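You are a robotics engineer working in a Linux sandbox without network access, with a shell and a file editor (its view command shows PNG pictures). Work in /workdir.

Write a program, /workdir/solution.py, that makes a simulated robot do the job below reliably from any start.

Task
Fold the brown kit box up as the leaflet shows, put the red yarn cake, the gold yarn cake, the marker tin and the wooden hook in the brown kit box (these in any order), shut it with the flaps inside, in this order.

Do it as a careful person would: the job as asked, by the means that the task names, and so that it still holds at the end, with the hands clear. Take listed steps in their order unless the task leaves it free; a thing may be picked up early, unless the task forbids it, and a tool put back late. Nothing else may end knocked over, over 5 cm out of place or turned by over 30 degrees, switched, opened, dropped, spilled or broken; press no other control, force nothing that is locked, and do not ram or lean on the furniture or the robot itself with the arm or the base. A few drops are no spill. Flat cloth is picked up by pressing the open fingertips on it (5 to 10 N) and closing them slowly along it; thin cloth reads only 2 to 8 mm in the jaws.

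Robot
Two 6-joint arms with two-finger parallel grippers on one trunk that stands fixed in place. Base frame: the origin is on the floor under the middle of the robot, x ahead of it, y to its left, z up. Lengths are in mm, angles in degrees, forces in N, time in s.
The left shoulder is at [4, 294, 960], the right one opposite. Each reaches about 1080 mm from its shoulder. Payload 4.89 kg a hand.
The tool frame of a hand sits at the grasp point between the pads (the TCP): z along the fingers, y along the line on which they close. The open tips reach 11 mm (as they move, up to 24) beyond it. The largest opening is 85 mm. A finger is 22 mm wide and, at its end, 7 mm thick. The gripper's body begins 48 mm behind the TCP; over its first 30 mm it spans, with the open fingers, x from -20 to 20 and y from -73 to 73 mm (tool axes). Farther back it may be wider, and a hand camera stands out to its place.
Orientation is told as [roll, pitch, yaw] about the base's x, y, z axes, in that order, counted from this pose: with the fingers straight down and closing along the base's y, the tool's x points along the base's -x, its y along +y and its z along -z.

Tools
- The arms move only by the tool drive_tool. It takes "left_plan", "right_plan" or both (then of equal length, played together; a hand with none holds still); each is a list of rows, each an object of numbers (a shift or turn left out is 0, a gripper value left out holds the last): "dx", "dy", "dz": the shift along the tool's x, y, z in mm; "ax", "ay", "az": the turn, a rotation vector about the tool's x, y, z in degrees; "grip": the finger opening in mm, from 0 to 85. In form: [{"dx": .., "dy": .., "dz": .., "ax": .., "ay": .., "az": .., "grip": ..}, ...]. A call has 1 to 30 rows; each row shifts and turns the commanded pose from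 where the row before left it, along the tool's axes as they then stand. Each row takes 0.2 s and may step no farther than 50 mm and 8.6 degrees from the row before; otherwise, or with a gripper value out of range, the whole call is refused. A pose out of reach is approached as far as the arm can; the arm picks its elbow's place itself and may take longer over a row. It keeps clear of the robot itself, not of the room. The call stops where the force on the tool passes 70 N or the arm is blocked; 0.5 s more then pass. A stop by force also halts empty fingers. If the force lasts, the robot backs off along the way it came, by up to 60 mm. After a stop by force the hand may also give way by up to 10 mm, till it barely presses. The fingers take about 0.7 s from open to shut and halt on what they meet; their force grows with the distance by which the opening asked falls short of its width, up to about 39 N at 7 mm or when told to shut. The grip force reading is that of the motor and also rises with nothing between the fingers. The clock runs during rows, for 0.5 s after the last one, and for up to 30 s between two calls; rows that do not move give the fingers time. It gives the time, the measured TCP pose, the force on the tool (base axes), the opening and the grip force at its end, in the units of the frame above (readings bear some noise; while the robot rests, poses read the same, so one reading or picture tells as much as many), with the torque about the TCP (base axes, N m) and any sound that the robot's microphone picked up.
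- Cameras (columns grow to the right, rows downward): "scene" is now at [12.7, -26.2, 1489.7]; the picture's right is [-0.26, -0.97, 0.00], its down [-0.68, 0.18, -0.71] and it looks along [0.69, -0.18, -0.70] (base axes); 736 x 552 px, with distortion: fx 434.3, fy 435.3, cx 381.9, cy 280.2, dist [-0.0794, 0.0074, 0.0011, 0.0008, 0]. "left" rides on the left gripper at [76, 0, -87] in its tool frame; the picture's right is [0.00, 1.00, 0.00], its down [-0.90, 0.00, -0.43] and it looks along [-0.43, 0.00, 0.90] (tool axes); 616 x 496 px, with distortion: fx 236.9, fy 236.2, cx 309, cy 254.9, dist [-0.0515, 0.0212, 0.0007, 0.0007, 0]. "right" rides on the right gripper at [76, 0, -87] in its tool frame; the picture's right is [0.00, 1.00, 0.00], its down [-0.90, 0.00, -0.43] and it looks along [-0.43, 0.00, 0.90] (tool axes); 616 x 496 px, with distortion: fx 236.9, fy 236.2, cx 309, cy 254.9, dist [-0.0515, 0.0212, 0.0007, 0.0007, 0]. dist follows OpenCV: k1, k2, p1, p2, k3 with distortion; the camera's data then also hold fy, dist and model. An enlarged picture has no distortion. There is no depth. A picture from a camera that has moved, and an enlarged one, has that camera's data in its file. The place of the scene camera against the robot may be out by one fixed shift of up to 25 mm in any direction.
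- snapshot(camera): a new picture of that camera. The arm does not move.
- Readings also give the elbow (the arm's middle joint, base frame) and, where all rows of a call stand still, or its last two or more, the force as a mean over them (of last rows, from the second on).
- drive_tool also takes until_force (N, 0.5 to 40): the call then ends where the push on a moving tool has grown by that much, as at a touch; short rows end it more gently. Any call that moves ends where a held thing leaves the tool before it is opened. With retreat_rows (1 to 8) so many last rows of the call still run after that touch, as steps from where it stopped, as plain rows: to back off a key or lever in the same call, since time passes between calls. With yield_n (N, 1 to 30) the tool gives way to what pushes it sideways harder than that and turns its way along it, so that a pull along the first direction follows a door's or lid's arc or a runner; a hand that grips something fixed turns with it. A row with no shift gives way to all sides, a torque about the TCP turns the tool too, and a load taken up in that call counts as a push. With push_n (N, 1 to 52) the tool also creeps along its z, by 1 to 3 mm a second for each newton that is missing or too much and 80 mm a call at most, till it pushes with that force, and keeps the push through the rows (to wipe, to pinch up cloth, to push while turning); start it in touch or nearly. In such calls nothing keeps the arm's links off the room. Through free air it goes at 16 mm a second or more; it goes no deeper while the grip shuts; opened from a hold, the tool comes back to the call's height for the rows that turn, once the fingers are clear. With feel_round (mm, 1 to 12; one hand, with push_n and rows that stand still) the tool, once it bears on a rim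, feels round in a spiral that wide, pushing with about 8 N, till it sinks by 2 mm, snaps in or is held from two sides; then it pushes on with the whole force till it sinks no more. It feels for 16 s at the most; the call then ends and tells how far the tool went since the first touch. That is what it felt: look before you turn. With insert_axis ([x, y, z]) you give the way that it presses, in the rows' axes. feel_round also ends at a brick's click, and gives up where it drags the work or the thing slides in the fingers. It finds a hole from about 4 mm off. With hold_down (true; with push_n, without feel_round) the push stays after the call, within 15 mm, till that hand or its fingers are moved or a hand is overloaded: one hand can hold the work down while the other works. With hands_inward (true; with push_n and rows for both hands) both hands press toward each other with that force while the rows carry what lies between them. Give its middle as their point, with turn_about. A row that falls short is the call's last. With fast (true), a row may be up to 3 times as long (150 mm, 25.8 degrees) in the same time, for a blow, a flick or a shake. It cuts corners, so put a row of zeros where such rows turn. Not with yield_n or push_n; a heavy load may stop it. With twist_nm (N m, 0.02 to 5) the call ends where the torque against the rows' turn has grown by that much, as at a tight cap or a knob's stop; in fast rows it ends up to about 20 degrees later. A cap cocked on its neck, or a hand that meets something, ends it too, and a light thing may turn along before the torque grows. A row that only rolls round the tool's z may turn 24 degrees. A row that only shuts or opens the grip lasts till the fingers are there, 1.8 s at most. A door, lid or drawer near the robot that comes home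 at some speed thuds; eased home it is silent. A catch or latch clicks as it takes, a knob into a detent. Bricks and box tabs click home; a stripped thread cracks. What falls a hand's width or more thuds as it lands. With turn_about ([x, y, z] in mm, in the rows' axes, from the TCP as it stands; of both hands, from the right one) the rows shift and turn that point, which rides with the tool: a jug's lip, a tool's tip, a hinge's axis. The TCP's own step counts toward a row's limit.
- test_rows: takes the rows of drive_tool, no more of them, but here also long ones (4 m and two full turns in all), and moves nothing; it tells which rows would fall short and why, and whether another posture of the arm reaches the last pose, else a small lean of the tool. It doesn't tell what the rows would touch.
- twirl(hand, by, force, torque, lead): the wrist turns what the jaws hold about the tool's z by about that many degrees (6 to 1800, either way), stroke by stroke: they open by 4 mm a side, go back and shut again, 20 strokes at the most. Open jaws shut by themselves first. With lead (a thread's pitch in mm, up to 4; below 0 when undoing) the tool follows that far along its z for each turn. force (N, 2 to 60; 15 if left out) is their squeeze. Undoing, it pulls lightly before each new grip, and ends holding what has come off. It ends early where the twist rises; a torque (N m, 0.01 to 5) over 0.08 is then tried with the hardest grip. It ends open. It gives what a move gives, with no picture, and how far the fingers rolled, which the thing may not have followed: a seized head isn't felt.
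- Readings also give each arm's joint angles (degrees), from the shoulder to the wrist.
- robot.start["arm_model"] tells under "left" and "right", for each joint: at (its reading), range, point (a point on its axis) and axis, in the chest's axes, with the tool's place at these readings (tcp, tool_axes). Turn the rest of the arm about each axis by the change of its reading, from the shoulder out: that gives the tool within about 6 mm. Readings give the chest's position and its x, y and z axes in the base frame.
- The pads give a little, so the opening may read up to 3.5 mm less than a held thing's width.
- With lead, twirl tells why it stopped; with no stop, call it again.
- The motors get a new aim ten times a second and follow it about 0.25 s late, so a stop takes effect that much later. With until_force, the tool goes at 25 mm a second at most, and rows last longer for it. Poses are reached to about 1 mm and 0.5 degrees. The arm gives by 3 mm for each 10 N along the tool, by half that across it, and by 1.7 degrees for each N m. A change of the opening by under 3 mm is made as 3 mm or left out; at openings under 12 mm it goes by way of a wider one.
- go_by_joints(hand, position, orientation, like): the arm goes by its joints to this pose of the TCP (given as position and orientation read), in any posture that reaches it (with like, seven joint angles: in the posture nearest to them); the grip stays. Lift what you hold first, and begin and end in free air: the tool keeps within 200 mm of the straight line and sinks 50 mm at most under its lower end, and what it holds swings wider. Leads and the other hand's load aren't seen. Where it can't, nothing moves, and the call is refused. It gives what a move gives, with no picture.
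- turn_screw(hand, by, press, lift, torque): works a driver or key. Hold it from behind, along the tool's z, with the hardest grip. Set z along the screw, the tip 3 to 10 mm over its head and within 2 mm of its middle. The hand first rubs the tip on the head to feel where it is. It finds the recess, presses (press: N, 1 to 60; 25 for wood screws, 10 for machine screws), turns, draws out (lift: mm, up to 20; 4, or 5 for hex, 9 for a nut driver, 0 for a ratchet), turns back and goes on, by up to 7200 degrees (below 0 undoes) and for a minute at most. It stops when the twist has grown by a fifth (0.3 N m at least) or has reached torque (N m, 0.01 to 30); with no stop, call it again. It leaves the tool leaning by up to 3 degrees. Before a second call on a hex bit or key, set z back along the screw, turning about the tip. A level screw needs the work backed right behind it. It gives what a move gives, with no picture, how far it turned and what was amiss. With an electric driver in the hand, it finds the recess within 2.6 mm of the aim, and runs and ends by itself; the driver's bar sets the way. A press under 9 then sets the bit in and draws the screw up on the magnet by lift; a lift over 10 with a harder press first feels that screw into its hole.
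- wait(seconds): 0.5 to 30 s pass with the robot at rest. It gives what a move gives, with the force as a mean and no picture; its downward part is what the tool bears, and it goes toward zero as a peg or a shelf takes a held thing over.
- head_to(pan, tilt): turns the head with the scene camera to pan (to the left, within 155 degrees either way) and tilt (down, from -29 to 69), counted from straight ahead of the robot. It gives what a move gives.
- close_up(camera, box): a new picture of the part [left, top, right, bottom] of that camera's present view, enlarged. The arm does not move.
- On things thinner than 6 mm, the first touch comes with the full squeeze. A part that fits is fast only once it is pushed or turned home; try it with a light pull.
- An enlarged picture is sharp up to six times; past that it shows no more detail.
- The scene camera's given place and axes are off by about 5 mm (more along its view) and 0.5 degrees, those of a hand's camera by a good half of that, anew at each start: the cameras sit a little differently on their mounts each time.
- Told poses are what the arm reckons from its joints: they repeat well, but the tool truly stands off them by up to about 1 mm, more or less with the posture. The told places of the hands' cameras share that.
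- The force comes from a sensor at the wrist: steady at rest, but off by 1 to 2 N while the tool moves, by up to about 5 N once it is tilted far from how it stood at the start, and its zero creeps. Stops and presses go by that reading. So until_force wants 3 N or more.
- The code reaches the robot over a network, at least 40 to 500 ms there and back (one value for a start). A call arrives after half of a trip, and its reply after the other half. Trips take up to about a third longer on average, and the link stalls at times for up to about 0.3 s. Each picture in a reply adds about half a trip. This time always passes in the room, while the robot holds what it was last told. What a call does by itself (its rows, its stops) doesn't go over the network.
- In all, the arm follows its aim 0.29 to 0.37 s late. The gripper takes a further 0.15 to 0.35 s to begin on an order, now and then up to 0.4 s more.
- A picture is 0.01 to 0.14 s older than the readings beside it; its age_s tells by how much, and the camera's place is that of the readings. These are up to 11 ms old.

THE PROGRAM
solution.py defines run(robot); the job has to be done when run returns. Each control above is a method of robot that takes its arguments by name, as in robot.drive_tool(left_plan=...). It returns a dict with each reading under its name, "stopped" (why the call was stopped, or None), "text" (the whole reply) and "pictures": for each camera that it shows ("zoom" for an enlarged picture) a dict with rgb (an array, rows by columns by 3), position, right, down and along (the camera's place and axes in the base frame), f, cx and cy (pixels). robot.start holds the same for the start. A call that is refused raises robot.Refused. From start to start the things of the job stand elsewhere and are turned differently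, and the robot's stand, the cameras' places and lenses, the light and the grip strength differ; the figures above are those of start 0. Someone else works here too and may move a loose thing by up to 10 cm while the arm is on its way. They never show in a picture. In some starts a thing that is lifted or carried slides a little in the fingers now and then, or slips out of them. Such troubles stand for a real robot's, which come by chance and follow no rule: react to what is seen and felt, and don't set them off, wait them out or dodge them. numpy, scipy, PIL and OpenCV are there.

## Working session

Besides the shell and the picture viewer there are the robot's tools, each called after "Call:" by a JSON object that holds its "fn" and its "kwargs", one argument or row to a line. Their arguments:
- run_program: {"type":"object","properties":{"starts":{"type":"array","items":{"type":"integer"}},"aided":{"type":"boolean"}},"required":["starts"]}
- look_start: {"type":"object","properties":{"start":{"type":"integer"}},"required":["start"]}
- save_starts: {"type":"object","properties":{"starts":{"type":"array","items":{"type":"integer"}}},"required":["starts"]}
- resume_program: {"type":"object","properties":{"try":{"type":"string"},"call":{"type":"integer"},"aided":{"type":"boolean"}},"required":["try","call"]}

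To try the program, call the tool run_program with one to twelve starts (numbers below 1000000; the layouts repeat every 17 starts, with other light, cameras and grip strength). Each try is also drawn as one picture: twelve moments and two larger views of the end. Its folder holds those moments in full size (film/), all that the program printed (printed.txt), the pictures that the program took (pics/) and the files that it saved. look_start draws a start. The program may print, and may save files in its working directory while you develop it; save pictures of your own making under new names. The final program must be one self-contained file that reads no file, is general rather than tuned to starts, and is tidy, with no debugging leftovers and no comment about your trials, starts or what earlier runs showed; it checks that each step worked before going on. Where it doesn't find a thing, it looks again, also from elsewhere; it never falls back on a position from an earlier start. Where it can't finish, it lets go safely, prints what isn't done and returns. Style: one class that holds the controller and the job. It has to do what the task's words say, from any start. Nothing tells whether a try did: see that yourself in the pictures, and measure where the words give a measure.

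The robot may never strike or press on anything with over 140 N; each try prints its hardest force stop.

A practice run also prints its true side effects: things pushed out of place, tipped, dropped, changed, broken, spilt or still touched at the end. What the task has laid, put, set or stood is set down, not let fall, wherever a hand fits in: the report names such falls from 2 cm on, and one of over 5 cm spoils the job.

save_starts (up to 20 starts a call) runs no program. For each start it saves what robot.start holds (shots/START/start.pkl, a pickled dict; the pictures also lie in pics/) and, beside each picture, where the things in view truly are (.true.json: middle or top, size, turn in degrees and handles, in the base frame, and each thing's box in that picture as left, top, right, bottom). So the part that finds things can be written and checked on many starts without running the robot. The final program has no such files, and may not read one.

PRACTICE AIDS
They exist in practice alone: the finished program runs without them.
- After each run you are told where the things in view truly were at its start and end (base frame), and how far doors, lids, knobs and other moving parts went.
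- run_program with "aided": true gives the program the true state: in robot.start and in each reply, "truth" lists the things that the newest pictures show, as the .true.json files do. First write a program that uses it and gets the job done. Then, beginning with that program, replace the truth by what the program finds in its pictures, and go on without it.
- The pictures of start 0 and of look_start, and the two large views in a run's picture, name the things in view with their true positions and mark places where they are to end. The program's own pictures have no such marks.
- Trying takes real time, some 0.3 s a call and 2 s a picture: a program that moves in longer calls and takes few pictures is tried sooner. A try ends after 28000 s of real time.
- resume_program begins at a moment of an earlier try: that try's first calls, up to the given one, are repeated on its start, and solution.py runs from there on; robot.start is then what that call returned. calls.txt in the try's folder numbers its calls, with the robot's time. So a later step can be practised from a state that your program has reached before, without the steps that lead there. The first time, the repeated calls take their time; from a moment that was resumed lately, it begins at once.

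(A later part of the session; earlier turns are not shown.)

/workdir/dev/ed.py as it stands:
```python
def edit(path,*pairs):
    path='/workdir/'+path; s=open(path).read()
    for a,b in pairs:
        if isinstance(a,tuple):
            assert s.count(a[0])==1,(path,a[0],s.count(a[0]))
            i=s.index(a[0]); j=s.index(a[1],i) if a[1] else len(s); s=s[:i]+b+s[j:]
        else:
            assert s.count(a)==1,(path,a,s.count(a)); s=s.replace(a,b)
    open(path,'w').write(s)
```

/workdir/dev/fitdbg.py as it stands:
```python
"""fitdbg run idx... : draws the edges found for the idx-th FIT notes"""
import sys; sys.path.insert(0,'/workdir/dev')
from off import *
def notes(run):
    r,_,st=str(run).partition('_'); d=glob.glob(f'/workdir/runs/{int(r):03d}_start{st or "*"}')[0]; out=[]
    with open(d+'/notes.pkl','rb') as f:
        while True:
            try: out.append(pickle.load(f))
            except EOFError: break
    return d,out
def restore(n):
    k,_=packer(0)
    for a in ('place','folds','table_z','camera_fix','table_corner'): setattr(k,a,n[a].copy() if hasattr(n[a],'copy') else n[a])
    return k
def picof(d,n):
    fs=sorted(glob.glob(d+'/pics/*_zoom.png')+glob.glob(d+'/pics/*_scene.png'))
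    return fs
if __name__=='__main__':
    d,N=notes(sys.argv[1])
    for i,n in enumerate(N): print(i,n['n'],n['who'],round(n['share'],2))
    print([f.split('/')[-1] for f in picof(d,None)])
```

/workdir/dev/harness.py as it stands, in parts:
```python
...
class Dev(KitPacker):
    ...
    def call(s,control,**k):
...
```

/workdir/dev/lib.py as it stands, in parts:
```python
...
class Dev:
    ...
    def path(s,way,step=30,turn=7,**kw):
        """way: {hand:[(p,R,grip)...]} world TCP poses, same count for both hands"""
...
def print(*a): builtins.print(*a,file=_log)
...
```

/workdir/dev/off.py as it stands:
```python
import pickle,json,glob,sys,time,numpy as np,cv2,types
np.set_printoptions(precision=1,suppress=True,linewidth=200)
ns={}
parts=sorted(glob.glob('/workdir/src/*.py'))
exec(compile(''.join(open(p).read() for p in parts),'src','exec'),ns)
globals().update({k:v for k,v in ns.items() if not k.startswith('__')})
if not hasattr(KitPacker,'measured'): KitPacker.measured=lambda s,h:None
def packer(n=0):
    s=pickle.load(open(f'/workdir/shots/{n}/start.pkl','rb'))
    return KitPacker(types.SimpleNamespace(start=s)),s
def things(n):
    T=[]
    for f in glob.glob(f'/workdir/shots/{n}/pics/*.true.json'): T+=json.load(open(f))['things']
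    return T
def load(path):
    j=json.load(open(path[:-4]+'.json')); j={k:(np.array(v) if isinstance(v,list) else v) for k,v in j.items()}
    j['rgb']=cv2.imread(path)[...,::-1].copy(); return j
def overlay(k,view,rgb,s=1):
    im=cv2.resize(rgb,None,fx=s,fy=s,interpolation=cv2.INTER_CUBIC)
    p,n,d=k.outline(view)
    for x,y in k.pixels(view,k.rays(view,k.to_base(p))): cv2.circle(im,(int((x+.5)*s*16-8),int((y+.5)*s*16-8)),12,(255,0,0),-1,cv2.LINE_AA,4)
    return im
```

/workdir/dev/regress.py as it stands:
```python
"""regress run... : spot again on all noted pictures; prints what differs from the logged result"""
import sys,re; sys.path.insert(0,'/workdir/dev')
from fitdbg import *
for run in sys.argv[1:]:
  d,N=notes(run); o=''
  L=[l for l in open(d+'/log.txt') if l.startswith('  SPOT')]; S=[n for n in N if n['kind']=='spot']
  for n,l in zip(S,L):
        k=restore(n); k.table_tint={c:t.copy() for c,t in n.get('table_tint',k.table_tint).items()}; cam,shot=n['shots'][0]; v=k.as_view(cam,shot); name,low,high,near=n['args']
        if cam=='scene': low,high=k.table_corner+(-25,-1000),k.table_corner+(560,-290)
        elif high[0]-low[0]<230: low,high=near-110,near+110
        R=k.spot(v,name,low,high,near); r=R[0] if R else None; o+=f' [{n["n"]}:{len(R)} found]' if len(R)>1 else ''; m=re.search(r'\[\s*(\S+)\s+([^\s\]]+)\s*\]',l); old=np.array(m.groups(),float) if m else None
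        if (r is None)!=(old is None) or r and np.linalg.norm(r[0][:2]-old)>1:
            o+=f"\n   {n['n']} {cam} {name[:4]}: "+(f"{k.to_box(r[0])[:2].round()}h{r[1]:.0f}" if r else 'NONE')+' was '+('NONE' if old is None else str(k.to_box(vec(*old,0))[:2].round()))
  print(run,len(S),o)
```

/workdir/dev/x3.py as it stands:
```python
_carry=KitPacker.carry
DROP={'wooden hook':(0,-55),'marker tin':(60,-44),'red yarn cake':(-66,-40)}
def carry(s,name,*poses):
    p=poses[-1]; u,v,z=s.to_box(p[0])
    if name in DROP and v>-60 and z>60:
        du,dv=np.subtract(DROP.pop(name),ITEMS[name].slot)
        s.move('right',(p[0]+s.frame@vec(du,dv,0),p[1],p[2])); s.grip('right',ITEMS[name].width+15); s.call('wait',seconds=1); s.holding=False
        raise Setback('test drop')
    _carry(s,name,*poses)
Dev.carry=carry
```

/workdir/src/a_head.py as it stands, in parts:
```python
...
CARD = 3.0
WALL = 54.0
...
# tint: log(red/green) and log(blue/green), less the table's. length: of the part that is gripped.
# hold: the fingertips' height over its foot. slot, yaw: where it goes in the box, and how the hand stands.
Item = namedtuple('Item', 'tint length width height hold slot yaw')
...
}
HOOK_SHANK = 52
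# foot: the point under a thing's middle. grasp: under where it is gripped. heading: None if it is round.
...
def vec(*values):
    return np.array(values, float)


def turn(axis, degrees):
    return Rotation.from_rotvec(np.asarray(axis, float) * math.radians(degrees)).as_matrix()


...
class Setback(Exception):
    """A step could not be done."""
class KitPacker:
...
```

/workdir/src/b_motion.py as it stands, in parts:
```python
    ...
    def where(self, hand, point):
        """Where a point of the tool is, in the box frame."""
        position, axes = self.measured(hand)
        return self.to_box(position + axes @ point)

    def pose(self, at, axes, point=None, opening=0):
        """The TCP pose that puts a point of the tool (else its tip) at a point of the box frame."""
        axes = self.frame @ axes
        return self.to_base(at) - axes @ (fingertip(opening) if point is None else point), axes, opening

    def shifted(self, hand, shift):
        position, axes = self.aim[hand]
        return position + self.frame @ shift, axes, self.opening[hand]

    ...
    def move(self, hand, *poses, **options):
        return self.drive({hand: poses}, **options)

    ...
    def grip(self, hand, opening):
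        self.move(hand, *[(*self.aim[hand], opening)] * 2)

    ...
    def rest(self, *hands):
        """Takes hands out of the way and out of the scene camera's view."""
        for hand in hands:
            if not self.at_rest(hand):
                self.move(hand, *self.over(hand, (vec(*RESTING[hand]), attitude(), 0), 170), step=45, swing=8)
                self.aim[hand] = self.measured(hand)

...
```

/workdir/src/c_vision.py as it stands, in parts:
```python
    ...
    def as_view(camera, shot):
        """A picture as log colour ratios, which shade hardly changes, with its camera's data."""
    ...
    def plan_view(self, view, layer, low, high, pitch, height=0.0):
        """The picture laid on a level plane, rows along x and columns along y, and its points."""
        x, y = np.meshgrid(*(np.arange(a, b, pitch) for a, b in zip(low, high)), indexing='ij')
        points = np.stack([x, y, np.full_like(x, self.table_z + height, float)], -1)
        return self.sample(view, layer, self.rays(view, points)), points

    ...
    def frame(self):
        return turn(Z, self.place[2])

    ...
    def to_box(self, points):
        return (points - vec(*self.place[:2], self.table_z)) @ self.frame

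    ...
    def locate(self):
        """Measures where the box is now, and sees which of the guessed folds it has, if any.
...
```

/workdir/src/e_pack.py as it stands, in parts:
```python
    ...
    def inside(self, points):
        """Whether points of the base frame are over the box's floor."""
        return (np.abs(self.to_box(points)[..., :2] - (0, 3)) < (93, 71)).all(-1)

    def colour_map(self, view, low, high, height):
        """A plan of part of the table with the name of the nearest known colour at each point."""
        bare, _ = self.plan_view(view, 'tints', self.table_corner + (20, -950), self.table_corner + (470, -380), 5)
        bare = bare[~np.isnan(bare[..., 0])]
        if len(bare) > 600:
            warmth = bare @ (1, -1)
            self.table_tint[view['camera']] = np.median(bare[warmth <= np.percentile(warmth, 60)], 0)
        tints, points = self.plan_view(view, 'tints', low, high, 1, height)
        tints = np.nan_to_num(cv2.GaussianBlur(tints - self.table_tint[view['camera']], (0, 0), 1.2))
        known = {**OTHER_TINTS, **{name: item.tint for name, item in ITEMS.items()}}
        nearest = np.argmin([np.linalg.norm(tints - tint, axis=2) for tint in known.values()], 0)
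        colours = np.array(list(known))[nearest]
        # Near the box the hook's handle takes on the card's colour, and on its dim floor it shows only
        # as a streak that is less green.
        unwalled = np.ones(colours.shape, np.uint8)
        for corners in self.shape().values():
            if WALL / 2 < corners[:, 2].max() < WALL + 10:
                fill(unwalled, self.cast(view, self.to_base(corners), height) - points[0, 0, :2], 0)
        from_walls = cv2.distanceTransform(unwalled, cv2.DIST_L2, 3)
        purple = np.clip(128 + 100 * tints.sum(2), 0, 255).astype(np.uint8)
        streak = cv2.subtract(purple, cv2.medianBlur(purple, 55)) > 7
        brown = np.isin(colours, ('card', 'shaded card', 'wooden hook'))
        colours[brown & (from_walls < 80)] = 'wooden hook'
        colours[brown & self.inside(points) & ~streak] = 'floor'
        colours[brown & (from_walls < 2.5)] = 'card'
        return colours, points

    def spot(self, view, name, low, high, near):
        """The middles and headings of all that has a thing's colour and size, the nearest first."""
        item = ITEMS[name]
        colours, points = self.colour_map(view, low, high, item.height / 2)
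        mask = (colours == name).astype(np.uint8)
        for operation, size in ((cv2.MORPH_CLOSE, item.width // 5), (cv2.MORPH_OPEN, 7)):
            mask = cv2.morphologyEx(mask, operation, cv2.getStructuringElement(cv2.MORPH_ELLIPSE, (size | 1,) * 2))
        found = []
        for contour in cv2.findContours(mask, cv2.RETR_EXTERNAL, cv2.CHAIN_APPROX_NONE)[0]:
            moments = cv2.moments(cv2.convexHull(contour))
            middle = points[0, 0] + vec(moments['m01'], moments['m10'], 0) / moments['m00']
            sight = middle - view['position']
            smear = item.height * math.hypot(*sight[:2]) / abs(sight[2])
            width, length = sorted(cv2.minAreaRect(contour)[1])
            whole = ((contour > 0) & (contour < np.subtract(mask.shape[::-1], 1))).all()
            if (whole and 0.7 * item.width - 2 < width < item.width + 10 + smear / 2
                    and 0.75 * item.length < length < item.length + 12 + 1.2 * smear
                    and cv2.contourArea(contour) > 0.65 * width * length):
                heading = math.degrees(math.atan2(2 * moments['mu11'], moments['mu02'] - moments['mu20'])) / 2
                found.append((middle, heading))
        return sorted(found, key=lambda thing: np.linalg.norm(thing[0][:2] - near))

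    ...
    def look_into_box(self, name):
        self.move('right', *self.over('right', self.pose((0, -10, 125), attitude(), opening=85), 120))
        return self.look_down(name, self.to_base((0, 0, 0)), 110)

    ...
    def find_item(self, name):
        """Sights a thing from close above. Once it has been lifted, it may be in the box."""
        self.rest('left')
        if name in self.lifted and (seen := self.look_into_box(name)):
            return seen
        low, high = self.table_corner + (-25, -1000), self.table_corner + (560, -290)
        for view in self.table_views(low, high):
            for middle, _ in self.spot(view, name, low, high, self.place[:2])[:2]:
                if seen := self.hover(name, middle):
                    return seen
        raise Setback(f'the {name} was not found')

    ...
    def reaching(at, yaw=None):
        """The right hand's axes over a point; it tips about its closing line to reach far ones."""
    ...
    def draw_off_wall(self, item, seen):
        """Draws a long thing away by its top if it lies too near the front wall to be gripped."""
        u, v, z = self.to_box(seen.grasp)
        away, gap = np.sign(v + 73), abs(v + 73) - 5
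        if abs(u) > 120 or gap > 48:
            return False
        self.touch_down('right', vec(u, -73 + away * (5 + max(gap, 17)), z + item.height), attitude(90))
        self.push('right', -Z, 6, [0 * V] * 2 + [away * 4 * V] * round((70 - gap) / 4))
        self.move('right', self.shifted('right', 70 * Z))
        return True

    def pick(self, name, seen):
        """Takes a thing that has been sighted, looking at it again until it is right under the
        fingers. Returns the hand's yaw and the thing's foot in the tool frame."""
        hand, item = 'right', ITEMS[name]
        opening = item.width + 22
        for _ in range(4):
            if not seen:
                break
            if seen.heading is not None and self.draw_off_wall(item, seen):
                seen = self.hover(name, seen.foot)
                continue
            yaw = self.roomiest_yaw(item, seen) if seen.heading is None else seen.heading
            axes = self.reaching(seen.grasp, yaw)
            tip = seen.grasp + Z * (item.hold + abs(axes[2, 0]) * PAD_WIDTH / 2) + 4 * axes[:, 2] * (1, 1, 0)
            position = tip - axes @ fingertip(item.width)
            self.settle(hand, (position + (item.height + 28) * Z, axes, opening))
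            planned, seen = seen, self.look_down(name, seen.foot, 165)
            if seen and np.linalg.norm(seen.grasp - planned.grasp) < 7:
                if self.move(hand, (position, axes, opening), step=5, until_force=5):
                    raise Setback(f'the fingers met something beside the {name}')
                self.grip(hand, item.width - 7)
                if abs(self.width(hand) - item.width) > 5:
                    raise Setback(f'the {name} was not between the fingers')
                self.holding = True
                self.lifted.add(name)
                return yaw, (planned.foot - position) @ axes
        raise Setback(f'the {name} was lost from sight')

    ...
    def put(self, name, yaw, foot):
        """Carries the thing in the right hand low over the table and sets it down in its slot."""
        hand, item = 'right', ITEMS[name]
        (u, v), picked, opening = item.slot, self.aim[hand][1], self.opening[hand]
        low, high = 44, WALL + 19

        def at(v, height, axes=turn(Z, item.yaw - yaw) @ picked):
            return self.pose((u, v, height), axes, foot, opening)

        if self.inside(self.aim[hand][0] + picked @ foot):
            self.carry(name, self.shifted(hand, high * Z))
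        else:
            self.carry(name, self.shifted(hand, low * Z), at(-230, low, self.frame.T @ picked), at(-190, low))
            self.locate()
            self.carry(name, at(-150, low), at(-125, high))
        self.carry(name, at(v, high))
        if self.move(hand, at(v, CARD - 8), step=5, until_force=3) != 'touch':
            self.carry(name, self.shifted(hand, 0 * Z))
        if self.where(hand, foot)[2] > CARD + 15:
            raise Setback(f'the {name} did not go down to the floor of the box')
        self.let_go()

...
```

View /workdir/pics/sheet.png

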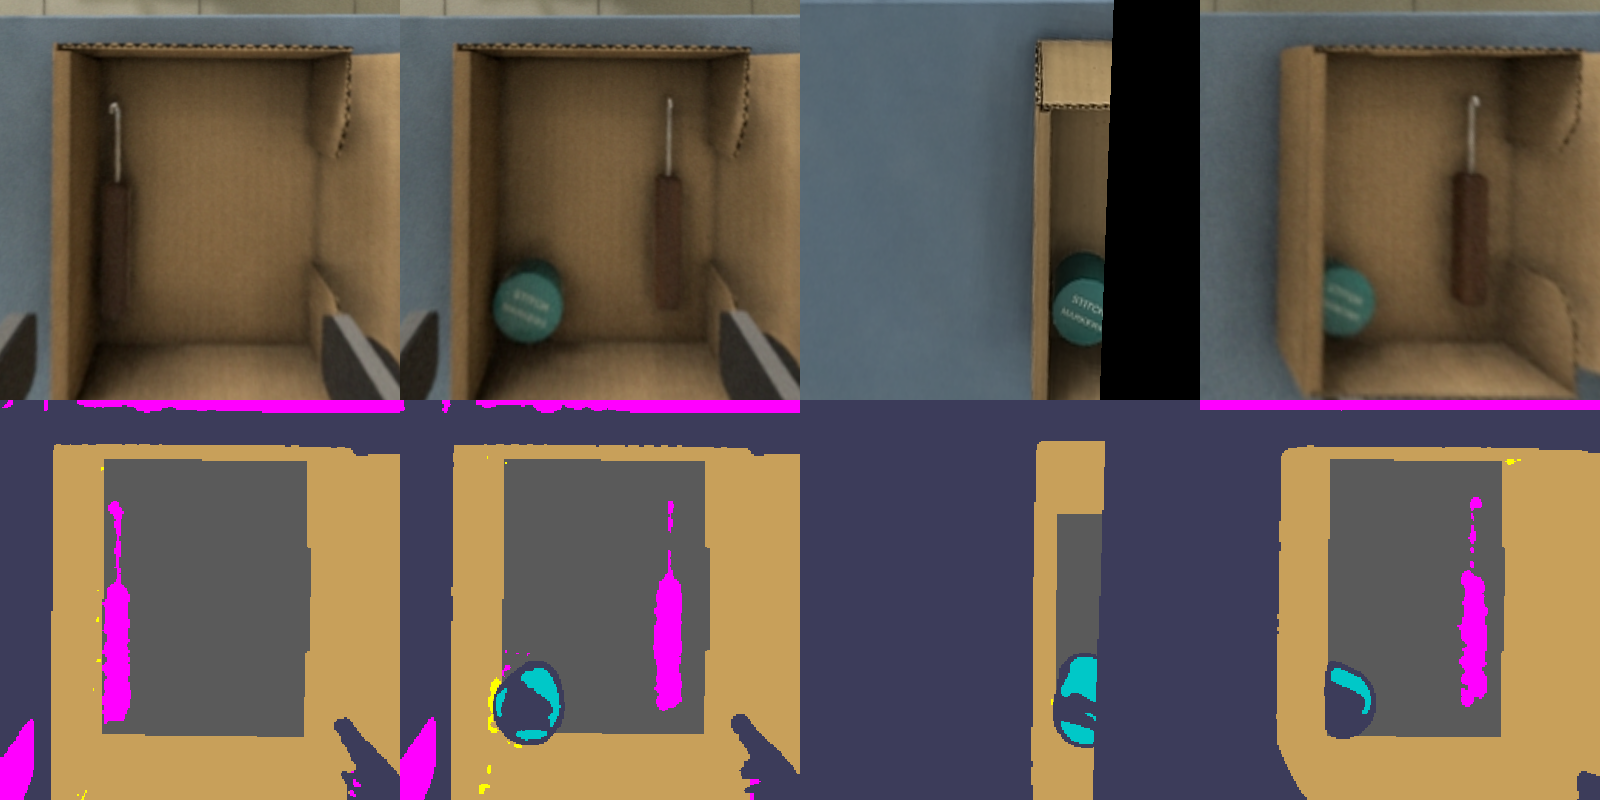

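```bash
cd /workdir && cat > /tmp/tin.py <<'EOF'
import sys; sys.path.insert(0,'/workdir/dev')
from fitdbg import *
np.set_printoptions(precision=2)
for run in sys.argv[1:]:
  d,N=notes(run)
  for n in N:
    if n['kind']=='spot' and n['who'].endswith('look_down') and 'marker tin' in n['T']:
        k=restore(n); cam,shot=n['shots'][0]; v=k.as_view(cam,shot); name,low,high,near=n['args']
        c=np.array(n['T']['marker tin']['centre'],float)
        if not k.inside(c) or not k.inside(vec(*near,0)): continue
        m,p=k.colour_map(v,near-110,near+110,19); t,_=k.plan_view(v,'tints',near-110,near+110,1,22); t=cv2.GaussianBlur(t-k.table_tint[cam],(0,0),1.2)
        r=np.linalg.norm(p[...,:2]-c[:2],axis=2); out=(np.abs(k.to_box(p)[...,0])<90)&(k.to_box(p)[...,1]<-100)
        print(run,n['n'],name[:4],'tin r/g',np.nanpercentile(t[r<18,0],(10,50,90)),'b/g',np.nanpercentile(t[r<18,1],(10,50,90)),'table beside',np.nanpercentile(t[out,0],(1,50)) if out.any() else '', 'floor', np.nanpercentile(t[k.inside(p)&(r>35),0],(.5,50)))
EOF
python3 /tmp/tin.py 52_6 49_7 49_8 46_2 46_3 46_4 | head -30
```

```text
52_6 354 mark tin r/g [-0.36 -0.23 -0.1 ] b/g [-0.19 -0.18 -0.16] table beside [-0.    0.01] floor [0.27 0.35]
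52_6 367 mark tin r/g [-0.37 -0.24 -0.11] b/g [-0.19 -0.17 -0.16] table beside [-0.01  0.02] floor [0.27 0.35]
52_6 380 mark tin r/g [-0.35 -0.23 -0.1 ] b/g [-0.19 -0.17 -0.16] table beside [-0.    0.01] floor [0.27 0.35]
52_6 393 mark tin r/g [-0.36 -0.23 -0.11] b/g [-0.19 -0.18 -0.16] table beside [-0.01  0.01] floor [0.27 0.35]
52_6 406 mark tin r/g [-0.35 -0.23 -0.1 ] b/g [-0.19 -0.17 -0.16] table beside [0.   0.01] floor [0.27 0.35]
49_7 380 mark tin r/g [-0.64 -0.5  -0.17] b/g [-0.18 -0.17 -0.16] table beside [0.01 0.02] floor [0.27 0.38]
49_7 404 red  tin r/g [-0.62 -0.49 -0.18] b/g [-0.18 -0.17 -0.16] table beside [0.   0.02] floor [0.29 0.39]
49_7 454 gold tin r/g [-0.62 -0.48 -0.17] b/g [-0.19 -0.18 -0.17] table beside [0.01 0.02] floor [0.29 0.4 ]
49_8 333 mark tin r/g [-0.73 -0.59 -0.2 ] b/g [-0.19 -0.18 -0.17] table beside [0.   0.01] floor [0.3  0.38]
49_8 357 red  tin r/g [-0.7  -0.59 -0.2 ] b/g [-0.19 -0.18 -0.17] table beside [0.   0.01] floor [0.3 0.4]
49_8 381 gold tin r/g [-0.71 -0.58 -0.2 ] b/g [-0.2  -0.19 -0.18] table beside [0.   0.01] floor [0.3 0.4]
46_2 285 mark tin r/g [-0.6  -0.43 -0.2 ] b/g [-0.19 -0.17 -0.15] table beside [-0.02  0.01] floor [0.33 0.39]
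46_2 303 red  tin r/g [-0.57 -0.41 -0.19] b/g [-0.18 -0.17 -0.15] table beside [-0.01  0.01] floor [0.33 0.41]
46_2 321 gold tin r/g [-0.58 -0.42 -0.19] b/g [-0.19 -0.17 -0.15] table beside [-0.01  0.01] floor [0.3  0.42]
46_2 339 wood tin r/g [-0.57 -0.41 -0.18] b/g [-0.19 -0.17 -0.15] table beside [-0.01  0.01] floor [0.3  0.42]
46_3 264 mark tin r/g [-0.49 -0.41 -0.19] b/g [-0.16 -0.15 -0.14] table beside [-0.01  0.01] floor [0.26 0.35]
46_3 282 red  tin r/g [-0.47 -0.4  -0.18] b/g [-0.16 -0.15 -0.14] table beside [-0.    0.01] floor [0.26 0.36]
46_3 309 gold tin r/g [-0.46 -0.39 -0.18] b/g [-0.17 -0.16 -0.14] table beside [-0.01  0.02] floor [0.27 0.36]
46_3 327 wood tin r/g [-0.47 -0.4  -0.18] b/g [-0.17 -0.16 -0.15] table beside [-0.01  0.01] floor [0.25 0.36]
46_4 262 mark tin r/g [-0.46 -0.36 -0.14] b/g [-0.17 -0.16 -0.16] table beside [-0.    0.01] floor [0.32 0.36]
46_4 280 red  tin r/g [-0.44 -0.35 -0.13] b/g [-0.18 -0.17 -0.16] table beside [-0.    0.01] floor [0.33 0.37]
46_4 298 gold tin r/g [-0.45 -0.35 -0.13] b/g [-0.18 -0.17 -0.16] table beside [-0.    0.02] floor [0.31 0.37]
46_4 316 wood tin r/g [-0.45 -0.35 -0.13] b/g [-0.18 -0.17 -0.16] table beside [-0.    0.01] floor [0.27 0.37]
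```

```bash
cd /workdir && cat > /tmp/e4.py <<'EOF'
import sys; sys.path.insert(0,'/workdir/dev')
from ed import edit
edit('src/e_pack.py',
("""        # Near the box the hook's handle takes on the card's colour, and on its dim floor it shows only
        # as a streak that is less green.
""","""        # Things near the box take on the card's colour. On its dim floor the hook's handle shows only
        # as a streak that is less green.
"""),
("""        colours[brown & (from_walls < 2.5)] = 'card'
""","""        colours[brown & (from_walls < 2.5)] = 'card'
        colours[(self.inside(points) | (unwalled == 0)) & (tints[..., 0] < -0.06)] = 'marker tin'
"""),
("Draws a long thing away by its top","Draws a thing away by its top"),
("gap > 48:","gap > 46:"),
("round((70 - gap) / 4)","round((58 - gap) / 4)"),
("if seen.heading is not None and self.draw_off_wall","if self.draw_off_wall"))
EOF
python3 /tmp/e4.py; sed -i "s/^DROP=.*/DROP={'marker tin':(0,-45),'red yarn cake':(-52,-42),'gold yarn cake':(52,-104)}/" dev/x3.py; python3 dev/regress.py 49_7 49_8 46_3 46_4 46_2 52_6; ./mk 52_6 marker --extra x3.py
```

```text
49_7 22 
49_8 17 
46_3 14 
   264 right mark: [  9. -30.]h-12 was NONE
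   327 right wood: [-19.  37.]h0 was NONE
46_4 12 
   262 right mark: [  3. -26.]h-12 was NONE
   316 right wood: [30. 40.]h0 was NONE
46_2 14 
   285 right mark: [  7. -28.]h-23 was NONE
   339 right wood: [-18.  42.]h0 was [-27.  39.]
52_6 30 
   354 right mark: [ 67. -46.]h-17 was NONE
   367 right mark: [ 68. -46.]h-18 was NONE
   380 right mark: [ 68. -46.]h-18 was NONE
   393 right mark: [ 68. -46.]h-19 was NONE
   406 right mark: [ 68. -46.]h-19 was NONE
052_start6 call 329
```

Call:
{"fn": "resume_program", "kwargs": {
  "try": "052_start6",
  "call": 329,
  "aided": true
}}

```text
start 6: the program ran to its end; ended at 1011 s after 148 calls; force stops 0; side effects: kit yarn red was dropped, not set down; picture: runs/053_start6/film.png
truly, at the start (base frame, mm): brown kit box middle [768.0, -53.0, 741.0], turned -4.0 degrees; yarn cake middle [612.0, -308.0, 756.0], turned -72.0 degrees; brown kit box inside top [768.0, -51.0, 743.0], turned -4.0 degrees; yarn cake middle [903.0, -375.0, 756.0], turned 109.0 degrees; marker tin middle [777.0, -304.0, 749.0], turned -22.0 degrees; wooden hook middle [745.0, -465.0, 748.0], turned 100.0 degrees; brown kit box left back ear middle [653.0, 56.0, 741.0], turned to 0.0 degrees (shut 90.0, open 0.0); brown kit box left side middle [646.0, -45.0, 741.0], turned to 0.0 degrees (shut 90.0, open 0.0); brown kit box left lid wing middle [669.0, 156.0, 741.0], turned to 0.0 degrees (shut 90.0, open 0.0); brown kit box back wall middle [774.0, 49.0, 741.0], turned to -0.0 degrees (shut 90.0, open 0.0); brown kit box left front ear middle [639.0, -147.0, 741.0], turned to -0.0 degrees (shut 90.0, open 0.0); brown kit box lid middle [780.0, 146.0, 741.0], turned to 0.0 degrees (shut 90.0, open 0.0);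 brown kit box inner wall middle [758.0, -212.0, 741.0], turned to -0.0 degrees (shut 90.0, open 0.0); brown kit box lid flap middle [786.0, 238.0, 741.0], turned to 0.0 degrees (shut 90.0, open 0.0); brown kit box front wall middle [761.0, -155.0, 741.0], turned to -0.0 degrees (shut 90.0, open 0.0); crown band middle [686.0, -745.0, 774.0], turned -90.0 degrees
truly, at the end (base frame, mm): brown kit box middle [676.0, 77.0, 741.0], turned -2.0 degrees; yarn cake middle [620.0, 43.0, 759.0], turned -71.0 degrees; brown kit box inside top [676.0, 79.0, 743.0], turned -2.0 degrees; yarn cake middle [903.0, -375.0, 756.0], turned 109.0 degrees; marker tin middle [675.0, 47.0, 752.0], turned 95.0 degrees; wooden hook middle [674.0, 120.0, 751.0], turned 178.0 degrees; brown kit box left lid wing middle [591.0, 237.0, 839.0], turned to 99.0 degrees (shut 90.0, open 0.0); brown kit box lid flap middle [682.0, 292.0, 892.0], turned to 61.0 degrees (shut 90.0, open 0.0); brown kit box lid middle [680.0, 245.0, 823.0], turned to 5.1 degrees (shut 90.0, open 0.0)
truly, parts that move: brown kit box left back ear turns from 90 (shut) to 0 (open) degrees: 0 at the start, 0 to 91.9 on the way, 91.8 at the end; brown kit box left side turns from 90 (shut) to 0 (open) degrees: 0 at the start, 0 to 89.7 on the way, 89.7 at the end; brown kit box left lid wing turns from 90 (shut) to 0 (open) degrees: 0 at the start, 0 to 99.1 on the way, 99 at the end; brown kit box back wall turns from 90 (shut) to 0 (open) degrees: -0 at the start, -0 to 42.1 on the way, 38.5 at the end; brown kit box left front ear turns from 90 (shut) to 0 (open) degrees: -0 at the start, -0 to 89.6 on the way, 89.6 at the end; brown kit box lid turns from 90 (shut) to 0 (open) degrees: 0 at the start, 0 to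 5.8 on the way, 5.1 at the end; brown kit box inner wall turns from 90 (shut) to 0 (open) degrees: -0 at the start, -0 to 85.4 on the way, 85.4 at the end; brown kit box lid flap turns from 90 (shut) to 0 (open) degrees: 0 at the start, 0 to 61 on the way, 61 at the end
marker setback: test drop
red setback: test drop
red setback: the fingers met something beside the red yarn cake
red setback: the fingers met something beside the red yarn cake
red setback: the fingers met something beside the red yarn cake
red setback: the fingers met something beside the red yarn cake
red setback: the fingers met something beside the red yarn cake
Stopped, as the fingers met something beside the red yarn cake. Not done: put the red yarn cake in; put the gold yarn cake in; shut the lid with the flaps inside.
```

```bash
cd /workdir && ./pr 53_6 | cut -c1-160 | sed -n '/SETBACK test/,$p' | grep -v "wait L\|snapshot\|carry<carry\|rest<\|back_off\|settle<" | head -64
```

```text
SETBACK test drop
353 look_into_box<find_item R[0. -10.5 122.8] F[-0. 0.7 1.1] g85
 SPOT right marker tin [677.3 11.3] box[6. -47.9] h-36 err[5.3 -1.7]
356 approach<touch_down R[6.7 -48.2 89.7] F[0.4 1.1 1.2]
359 touch_down<draw_off_wall R[6.3 -47.5 22.1] F[-0.2 0.7 1.4] STOP touch
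360 push<draw_off_wall R[6.6 -12.3 22.1] F[0.6 -1.3 5.8] tin[1. -13. 12.]y65
361 draw_off_wall<pick R[6.2 -12.4 90.2] F[0.4 0.8 0.5]
362 hover<pick R[6.5 -47.9 126.9] F[0.4 1.3 1.1] g85
 SPOT right marker tin [676.4 50.6] box[4.8 -8.6] h48 err[3.4 4.6]
 SPOT right marker tin [676.2 52.4] box[4.6 -6.8] h51 err[3.2 6.4]
369 pick<pack R[5. -9.1 11.1] F[0.5 0.4 1.3] g64
370 grip<pick R[5.1 -9.1 7.1] F[0.4 1. 1.7] g42
373 put<pack R[0.5 -24.3 6.9] F[0.6 1.1 2.] g42 STOP touch tin[1. -30. 13.]y95
374 grip<let_go R[0.5 -24.3 8.6] F[0.4 1. 1.8] g52
375 let_go<put R[-0. -24.1 79.] F[0.9 1. 0.9] g52
376 look_into_box<pack R[0. -9.5 124.2] F[0.5 0.8 1.1] g85
 SPOT right marker tin [677.1 28.3] box[5.7 -30.9] h-23 err[5.1 -0.7]
== red call 378 t=818 LS=90 LF=90 LB=92 RS=90 RF=90 RB=92 IW=85 WT=94 FW=89 FL=61 LW=99 RW=99 LID=6 BW=42
380 picture<close_up close_up
 SPOT scene red yarn cake [614. -309.7] box[-55.2 -369.3] h-25 err[2. -1.7]
381 hover<find_item R[-54.2 -369.9 145.4] F[0.4 0.8 1.1] g85
 SPOT right red yarn cake [615.1 -306.4] box[-54.2 -366.] h13 err[3.1 1.6]
 SPOT right red yarn cake [616.5 -307.2] box[-52.8 -366.8] h-2 err[4.5 0.8]
388 pick<pack R[-54.8 -366.5 16.3] F[-0. 0.8 1.2] g69
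389 grip<pick R[-54.8 -366.5 11.5] F[-0. 1. 1.3] g47
393 picture<close_up close_up
 FIT 0.88 place[671.8 59.4 -0.3] moved[0.1 0.1 0.] err[-0.2 -0.6 0.7]
396 carry<put R[-51.1 -41.6 84.6] F[0.5 1. 1.] g47 cake[-55. -41. 89.]y-72
397 grip<carry R[-51. -41.9 87.5] F[0.5 0.7 1.3] g62 cake[-56. -39. 19.]y-72
SETBACK test drop
401 look_into_box<find_item R[2.7 -12.3 122.1] F[0.5 1. 1.] g85
 SPOT right red yarn cake [620. 17.6] box[-51.5 -42.] h-70 err[4. -3.4]
404 approach<touch_down R[-48.5 -44.2 89.] F[0.3 1.2 1.1]
407 touch_down<draw_off_wall R[-51. -42.4 34.9] F[-0.2 0.8 1.1] STOP touch
408 push<draw_off_wall R[-51.1 -11.3 35.] F[-0.5 -1.7 7.5] cake[-53. -27. 19.]y-72 tin[1. -20. 12.]y95 hook[-0. 52. 11.]y179 BW=40
409 draw_off_wall<pick R[-51.7 -10.4 102.9] F[0.5 1.3 0.6]
410 hover<pick R[-52. -41.9 134.2] F[-0.1 1.3 1.1] g85
 SPOT right red yarn cake [622.9 36.2] box[-48.7 -23.4] h34 err[3.9 3.2]
413 approach<touch_down R[-48.9 -23.1 92.5] F[0.2 0.8 1.]
416 touch_down<draw_off_wall R[-48.7 -23.2 35.1] F[0.3 1.2 1.4] STOP touch
417 push<draw_off_wall R[-48.5 -12.3 35.] F[-0.5 -1.7 6.6] cake[-53. -23. 19.]y-71 tin[2. -17. 12.]y95 hook[1. 56. 11.]y179
418 draw_off_wall<pick R[-49. -11.4 102.4] F[0.1 1.1 0.8]
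419 hover<pick R[-49.6 -23.3 133.5] F[-0. 1.2 0.8] g85
 SPOT right red yarn cake [624.1 40.1] box[-47.5 -19.6] h26 err[5.1 3.1]
 SPOT right red yarn cake [626.4 36.4] box[-45.2 -23.2] h-5 err[7.4 -0.6]
426 pick<pack R[-47.1 -19.4 54.3] F[1.1 1.4 2.4] g69 STOP touch
SETBACK the fingers met something beside the red yarn cake
429 look_into_box<find_item R[0.9 -11. 125.2] F[0.1 1.1 1.] g85
 SPOT right red yarn cake [623.3 35.] box[-48.3 -24.6] h-17 err[4.3 -2.]
432 approach<touch_down R[-46.9 -24.9 92.2] F[0.5 1. 0.7]
435 touch_down<draw_off_wall R[-48.3 -24.8 35.1] F[0.1 1.1 1.8] STOP touch
436 push<draw_off_wall R[-47.9 -10.1 35.2] F[-0.5 -1.8 6.6] cake[-52. -17. 19.]y-71 tin[3. -12. 12.]y95 hook[2. 61. 11.]y178
437 draw_off_wall<pick R[-48.1 -8.4 102.7] F[-0.3 1.5 0.5]
438 hover<pick R[-48.8 -24.4 132.8] F[0.1 1. 0.7] g85
 SPOT right red yarn cake [625. 46.3] box[-46.7 -13.3] h32 err[5. 3.3]
 SPOT right red yarn cake [627.5 42.3] box[-44.2 -17.3] h-4 err[7.5 -0.7]
445 pick<pack R[-46. -12.5 54.4] F[-0.9 1.2 1.5] g69 STOP touch
SETBACK the fingers met something beside the red yarn cake
448 look_into_box<find_item R[0. -11.5 123.8] F[-0.1 0.6 0.8] g85
 SPOT right red yarn cake [624.7 42.1] box[-47. -17.5] h-6 err[4.7 -0.9]
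 SPOT right red yarn cake [625.4 47.5] box[-46.3 -12.1] h37 err[5.4 4.5]
455 pick<pack R[-46.4 -18.1 54.1] F[0.2 1.5 2.7] g69 STOP touch
SETBACK the fingers met something beside the red yarn cake
458 look_into_box<find_item R[-1.4 -10.4 122.3] F[-0.2 0.8 0.7] g85
```

```bash
cd /workdir && cat > /tmp/e5.py <<'EOF'
import sys; sys.path.insert(0,'/workdir/dev')
from ed import edit
edit('src/a_head.py',
(("# hold: the fingertips'","HOOK_SHANK"),
"""# hold: the fingertips' height over its foot. slot: where it goes in the box. smooth: it slides on card.
Item = namedtuple('Item', 'tint length width height hold slot smooth')
ITEMS = {
    'wooden hook': Item((0.40, -0.31), 85, 16, 16, 2.5, (0, 47), True),
    'red yarn cake': Item((1.82, 0.19), 47, 47, 32, 12, (-56, -6), False),
    'gold yarn cake': Item((0.29, -0.76), 47, 47, 32, 12, (56, -6), False),
    'marker tin': Item((-0.65, -0.10), 42, 42, 19, 4, (0, -6), True),
}
"""))
edit('src/e_pack.py',
("""            smear = item.height * math.hypot(*sight[:2]) / abs(sight[2])
""","""            slant = math.hypot(*sight[:2]) / abs(sight[2])
            smear = item.height * slant
"""),
("""                found.append((middle, heading))
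""","""                # The top looks larger than the foot, and things in the box stand on its floor.
                too_far = item.width * item.height / 3 / abs(sight[2]) + CARD * slant * self.inside(middle)
                found.append((middle - too_far * sight * (1, 1, 0) / math.hypot(*sight[:2]), heading))
"""),
("""        self.rest('left')
        if name in self.lifted and (seen := self.look_into_box(name)):
            return seen
""","""        if name in self.lifted:
            self.locate()
            if seen := self.look_into_box(name):
                return seen
"""),
("if abs(u) > 120 or gap > 46:","if not item.smooth or abs(u) > 120 or gap > 55:"),
("[0 * V] * 2 + [away * 4 * V] * round((58 - gap) / 4))","[0 * V] * 2 + [away * 3 * V] * round((62 - gap) / 3))"),
("""        self.move('right', self.shifted('right', 70 * Z))
        return True""","""        self.move('right', self.shifted('right', 70 * Z))
        self.locate()
        return True"""),
("        opening = item.width + 22\n",""),
("""            axes = self.reaching(seen.grasp, yaw)
""","""            axes = self.reaching(seen.grasp, yaw)
            opening = item.width + (13 if self.inside(seen.foot) else 22)
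"""),
("np.linalg.norm(seen.grasp - planned.grasp) < 7:","np.linalg.norm(seen.grasp - planned.grasp) < (opening - item.width) / 3:"),
(("        \"\"\"Carries the thing in the right hand low","        if self.where(hand, foot)[2]"),
"""        \"\"\"Carries the thing in the right hand low over the table, across the middle of the front wall,
        where there is room to take it up again should it fall, and sets it down in its slot.\"\"\"
        hand = 'right'
        (u, v), picked, opening = ITEMS[name].slot, self.aim[hand][1], self.opening[hand]
        low, high, lane = 44, WALL + 19, u / 4

        def at(*place, axes=turn(Z, -yaw) @ picked):
            return self.pose(place, axes, foot, opening)

        if self.inside(self.aim[hand][0] + picked @ foot):
            self.carry(name, self.shifted(hand, high * Z))
        else:
            self.carry(name, self.shifted(hand, low * Z), at(lane, -230, low, axes=self.frame.T @ picked),
                       at(lane, -190, low))
            self.locate()
            self.carry(name, at(lane, -150, low), at(lane, -125, high), at(lane, -15, high))
        self.carry(name, at(u, v, high))
        if self.move(hand, at(u, v, CARD - 8), step=5, until_force=3) != 'touch':
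            self.carry(name, self.shifted(hand, 0 * Z))
"""))
EOF
python3 /tmp/e5.py; cat > dev/x3.py <<'EOF'
_carry=KitPacker.carry
DROP={'marker tin':[(0,-33)],'red yarn cake':[(-14,-103),(-14,-42)],'gold yarn cake':[(14,-30)]}
def carry(s,name,*poses):
    if DROP.get(name) and len(poses)==3 and s.to_box(poses[-1][0])[1]>-60:
        _carry(s,name,*poses[:2]); p=poses[-1]; du,dv=np.subtract(DROP[name].pop(0),(ITEMS[name].slot[0]/4,-15))
        s.move('right',(p[0]+s.frame@vec(du,dv,0),p[1],p[2])); s.grip('right',ITEMS[name].width+15); s.call('wait',seconds=1); s.holding=False
        raise Setback('test drop')
    _carry(s,name,*poses)
Dev.carry=carry
EOF
./mk 49_6 wooden --extra x3.py
```

```text
049_start6 call 281
```

Call:
{"fn": "resume_program", "kwargs": {
  "try": "049_start6",
  "call": 281,
  "aided": true
}}

```text
start 6: the program ran to its end; ended at 918 s after 145 calls; force stops 0; side effects: none; picture: runs/054_start6/film.png
truly, at the start (base frame, mm): brown kit box middle [768.0, -53.0, 741.0], turned -4.0 degrees; yarn cake middle [612.0, -308.0, 756.0], turned -72.0 degrees; brown kit box inside top [768.0, -51.0, 743.0], turned -4.0 degrees; yarn cake middle [903.0, -375.0, 756.0], turned 109.0 degrees; marker tin middle [777.0, -304.0, 749.0], turned -22.0 degrees; wooden hook middle [745.0, -465.0, 748.0], turned 100.0 degrees; brown kit box left back ear middle [653.0, 56.0, 741.0], turned to 0.0 degrees (shut 90.0, open 0.0); brown kit box left side middle [646.0, -45.0, 741.0], turned to 0.0 degrees (shut 90.0, open 0.0); brown kit box left lid wing middle [669.0, 156.0, 741.0], turned to 0.0 degrees (shut 90.0, open 0.0); brown kit box back wall middle [774.0, 49.0, 741.0], turned to -0.0 degrees (shut 90.0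, open 0.0); brown kit box left front ear middle [639.0, -147.0, 741.0], turned to -0.0 degrees (shut 90.0, open 0.0); brown kit box lid middle [780.0, 146.0, 741.0], turned to 0.0 degrees (shut 90.0, open 0.0); brown kit box inner wall middle [758.0, -212.0, 741.0], turned to -0.0 degrees (shut 90.0, open 0.0); brown kit box lid flap middle [786.0, 238.0, 741.0], turned to 0.0 degrees (shut 90.0, open 0.0); brown kit box front wall middle [761.0, -155.0, 741.0], turned to -0.0 degrees (shut 90.0, open 0.0); crown band middle [686.0, -745.0, 774.0], turned -90.0 degrees
truly, at the end (base frame, mm): brown kit box middle [673.0, 60.0, 741.0], turned -1.0 degrees; yarn cake middle [650.0, -73.0, 764.0], turned -1.0 degrees; brown kit box inside top [673.0, 62.0, 743.0], turned -1.0 degrees; yarn cake middle [903.0, -375.0, 756.0], turned 109.0 degrees; marker tin middle [777.0, -304.0, 749.0], turned -22.0 degrees; wooden hook middle [675.0, 108.0, 751.0], turned 179.0 degrees; brown kit box left lid wing middle [586.0, 212.0, 844.0], turned to 99.1 degrees (shut 90.0, open 0.0); brown kit box lid flap middle [675.0, 264.0, 902.0], turned to 61.0 degrees (shut 90.0, open 0.0); brown kit box lid middle [675.0, 223.0, 829.0], turned to 5.8 degrees (shut 90.0, open 0.0)
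truly, parts that move: brown kit box left back ear turns from 90 (shut) to 0 (open) degrees: 0 at the start, 0 to 91.9 on the way, 91.9 at the end; brown kit box left side turns from 90 (shut) to 0 (open) degrees: 0 at the start, 0 to 89.7 on the way, 89.7 at the end; brown kit box left lid wing turns from 90 (shut) to 0 (open) degrees: 0 at the start, 0 to 99.1 on the way, 99.1 at the end; brown kit box back wall turns from 90 (shut) to 0 (open) degrees: -0 at the start, -0 to 42.1 on the way, 42.1 at the end; brown kit box left front ear turns from 90 (shut) to 0 (open) degrees: -0 at the start, -0 to 89.6 on the way, 89.6 at the end; brown kit box lid turns from 90 (shut) to 0 (open) degrees: 0 at the start, 0 to 5.8 on the way, 5.8 at the end; brown kit box inner wall turns from 90 (shut) to 0 (open) degrees: -0 at the start, -0 to 85.3 on the way, 85.3 at the end; brown kit box lid flap turns from 90 (shut) to 0 (open) degrees: 0 at the start, 0 to 61 on the way, 61 at the end
red setback: test drop
red setback: the red yarn cake was not between the fingers
red setback: the red yarn cake was not between the fingers
red setback: the red yarn cake was not between the fingers
red setback: the red yarn cake was not between the fingers
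red setback: the red yarn cake was not between the fingers
Stopped, as the red yarn cake was not between the fingers. Not done: put the red yarn cake in; put the gold yarn cake in; put the marker tin in; shut the lid with the flaps inside.
```

```bash
cd /workdir && ./pr 54_6 | cut -c1-160 | grep -v "wait L\|snapshot\|carry<carry\|rest<\|back_off\|settle<" | sed -n '3,52p'; python3 - <<'EOF'
import sys; sys.path.insert(0,'/workdir/dev')
from fitdbg import *
d,N=notes('54_6'); print([n['n'] for n in N if n['kind']=='spot'])
EOF
```

```text
283 picture<close_up close_up
 SPOT scene wooden hook [752. -494.6] box[85.4 -552.6] h-78 err[7. -29.6] yaw100.0
284 hover<find_item R[86. -554.1 129.2] F[0.3 0.7 0.5] g85
 SPOT right wooden hook [749.5 -490.4] box[82.8 -548.5] h-80 err[4.5 -25.4] yaw100.0
 SPOT right wooden hook [748.8 -493.9] box[82.2 -551.9] h-81 err[3.8 -28.9] yaw100.0
291 pick<pack R[81. -535.7 4.3] F[0.5 0.6 0.8] g38
292 grip<pick R[80.9 -535.7 2.1] F[0.4 0.8 0.7] g16
296 picture<close_up close_up
 FIT 0.91 place[671.9 58.9 -0.6] moved[-0.2 0.1 -0.] err[-0.1 -1.1 0.4]
301 put<pack R[15.2 47.5 5.1] F[0.3 0.4 2.3] g16 STOP touch hook[3. 49. 11.]y179
302 grip<let_go R[15.1 47.5 5.7] F[0.6 0.6 0.9] g26
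303 let_go<put R[15. 47.5 75.8] F[-0. 0.9 0.7] g26
304 look_into_box<pack R[0.4 -9.6 124.8] F[0.1 0.7 0.8] g85
 SPOT right wooden hook [704.2 108.] box[31.9 49.4] h-1 err[29.2 0.] yaw179.0
== red call 306 t=679 LS=90 LF=90 LB=92 RS=90 RF=90 RB=92 IW=85 WT=94 FW=89 FL=61 LW=99 RW=99 LID=6 BW=42
308 picture<close_up close_up
 SPOT scene red yarn cake [613.4 -309.4] box[-54.8 -368.8] h-25 err[1.4 -1.4]
309 hover<find_item R[-55.5 -368.1 143.4] F[0.2 0.4 0.9] g85
 SPOT right red yarn cake [613. -307.] box[-55.2 -366.4] h10 err[1. 1.]
 SPOT right red yarn cake [613.8 -307.2] box[-54.4 -366.6] h-1 err[1.8 0.8]
316 pick<pack R[-55.6 -366.1 16.1] F[0.4 1. 0.7] g69
317 grip<pick R[-55.6 -366. 11.3] F[0.4 0.7 1.] g47
321 picture<close_up close_up
 FIT 0.92 place[671.9 58.9 -0.5] moved[0. 0. 0.] err[-1.1 -1.1 0.5]
324 carry<put R[-14.1 -103.1 85.2] F[0.5 0.3 0.3] g47 cake[-16. -102. 90.]y-72
325 grip<carry R[-13.8 -102.6 88.2] F[0.6 0. 0.8] g62 cake[-16. -132. 24.]y-1
SETBACK test drop
329 picture<close_up close_up
 FIT 0.91 place[672. 59. -0.5] moved[0.1 0.1 0.] err[-1. -1. 0.5]
330 look_into_box<find_item R[0.4 -11.2 121.5] F[0.2 0.5 0.8] g85
 SPOT right red yarn cake 
334 picture<close_up close_up
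 SPOT scene red yarn cake [662.1 -74.] box[-8.6 -133.1] h-2 err[7.1 -1.]
335 hover<find_item R[-11.6 -131.8 145.3] F[-0.1 0.6 0.8] g85
 SPOT right red yarn cake [657. -69.8] box[-13.8 -128.9] h7 err[2. 3.2]
 SPOT right red yarn cake [655.9 -79.4] box[-14.8 -138.5] h-78 err[0.9 -6.4]
 SPOT right red yarn cake [656.8 -78.] box[-13.9 -137.1] h-35 err[1.8 -5.]
346 pick<pack R[-15. -138.4 16.6] F[0.2 0.8 1.3] g69
347 grip<pick R[-15.1 -138.5 13.9] F[-0.2 0.4 2.7] g56
SETBACK the red yarn cake was not between the fingers
351 picture<close_up close_up
 FIT 0.92 place[671.9 58.9 -0.5] moved[-0.1 -0.1 -0.] err[-1.1 -1.1 0.5]
352 look_into_box<find_item R[-1.1 -10. 125.] F[0.3 1. 1.4] g85
 SPOT right red yarn cake 
356 picture<close_up close_up
 SPOT scene red yarn cake [664.2 -75.] box[-6.4 -134.] h-2 err[7.2 -1.]
357 hover<find_item R[-5.5 -134.7 146.4] F[0.2 1.1 0.7] g85
 SPOT right red yarn cake [659. -70.7] box[-11.7 -129.7] h6 err[2. 3.3]
 SPOT right red yarn cake [657.8 -80.3] box[-12.8 -139.3] h-77 err[0.8 -6.3]
 SPOT right red yarn cake [659. -79.3] box[-11.7 -138.3] h-43 err[2. -5.3]
[283, 286, 290, 306, 308, 311, 315, 332, 334, 337, 341, 345, 354, 356, 359, 363, 367, 376, 378, 381, 385, 394, 396, 399, 403, 412, 414, 417, 421]
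```

```bash
cd /workdir && python3 dev/spotdbg.py 54_6 315 337 341 345 >/dev/null; python3 - <<'EOF'
import sys; sys.path.insert(0,'/workdir/dev')
from fitdbg import *
d,N=notes('54_6'); print([n['T']['yarn cake'] for n in N if n['n']==345])
import cv2; im=cv2.imread('/workdir/pics/sheet.png'); cv2.imwrite('/workdir/pics/sheet.png',im[:400])
EOF
```

```text
[{'name': 'yarn cake', 'centre': [903.0, -375.0, 756.0], 'size': [47.0, 47.0, 32.0], 'yaw': 109.0, 'tilt': 0, 'foot_top_z': [740.0, 772.0]}]
```

View /workdir/pics/sheet.png

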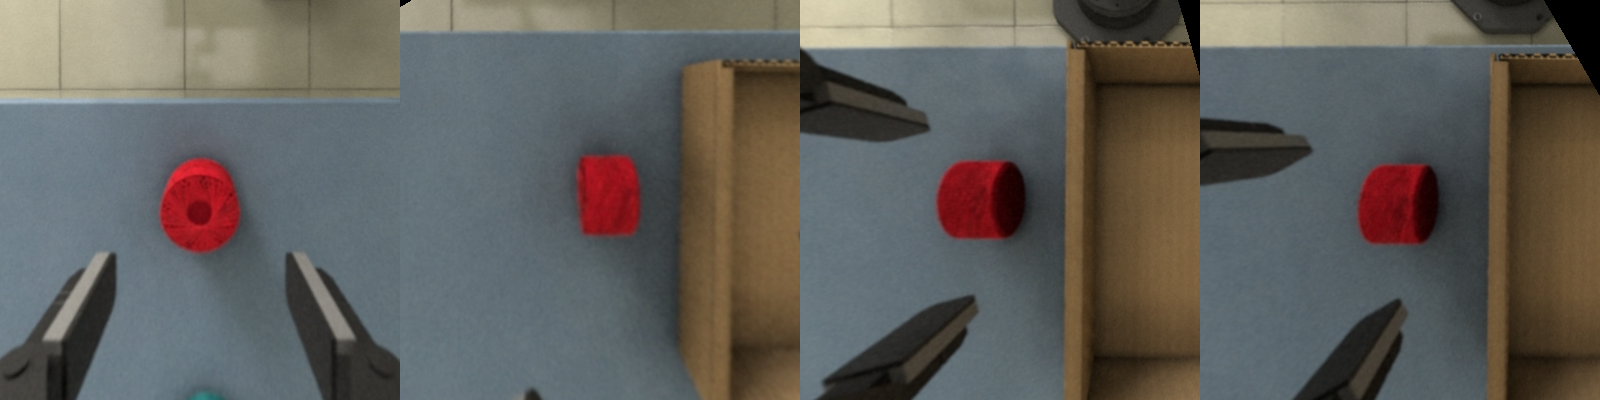

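```bash
cd /workdir && sed -i "s/^DROP=.*/DROP={'marker tin':[(0,-33)],'red yarn cake':[(-14,-40)],'gold yarn cake':[(14,-30)]}/" dev/x3.py; ./mk 54_6 red --extra x3.py
```

```text
054_start6 call 306
```

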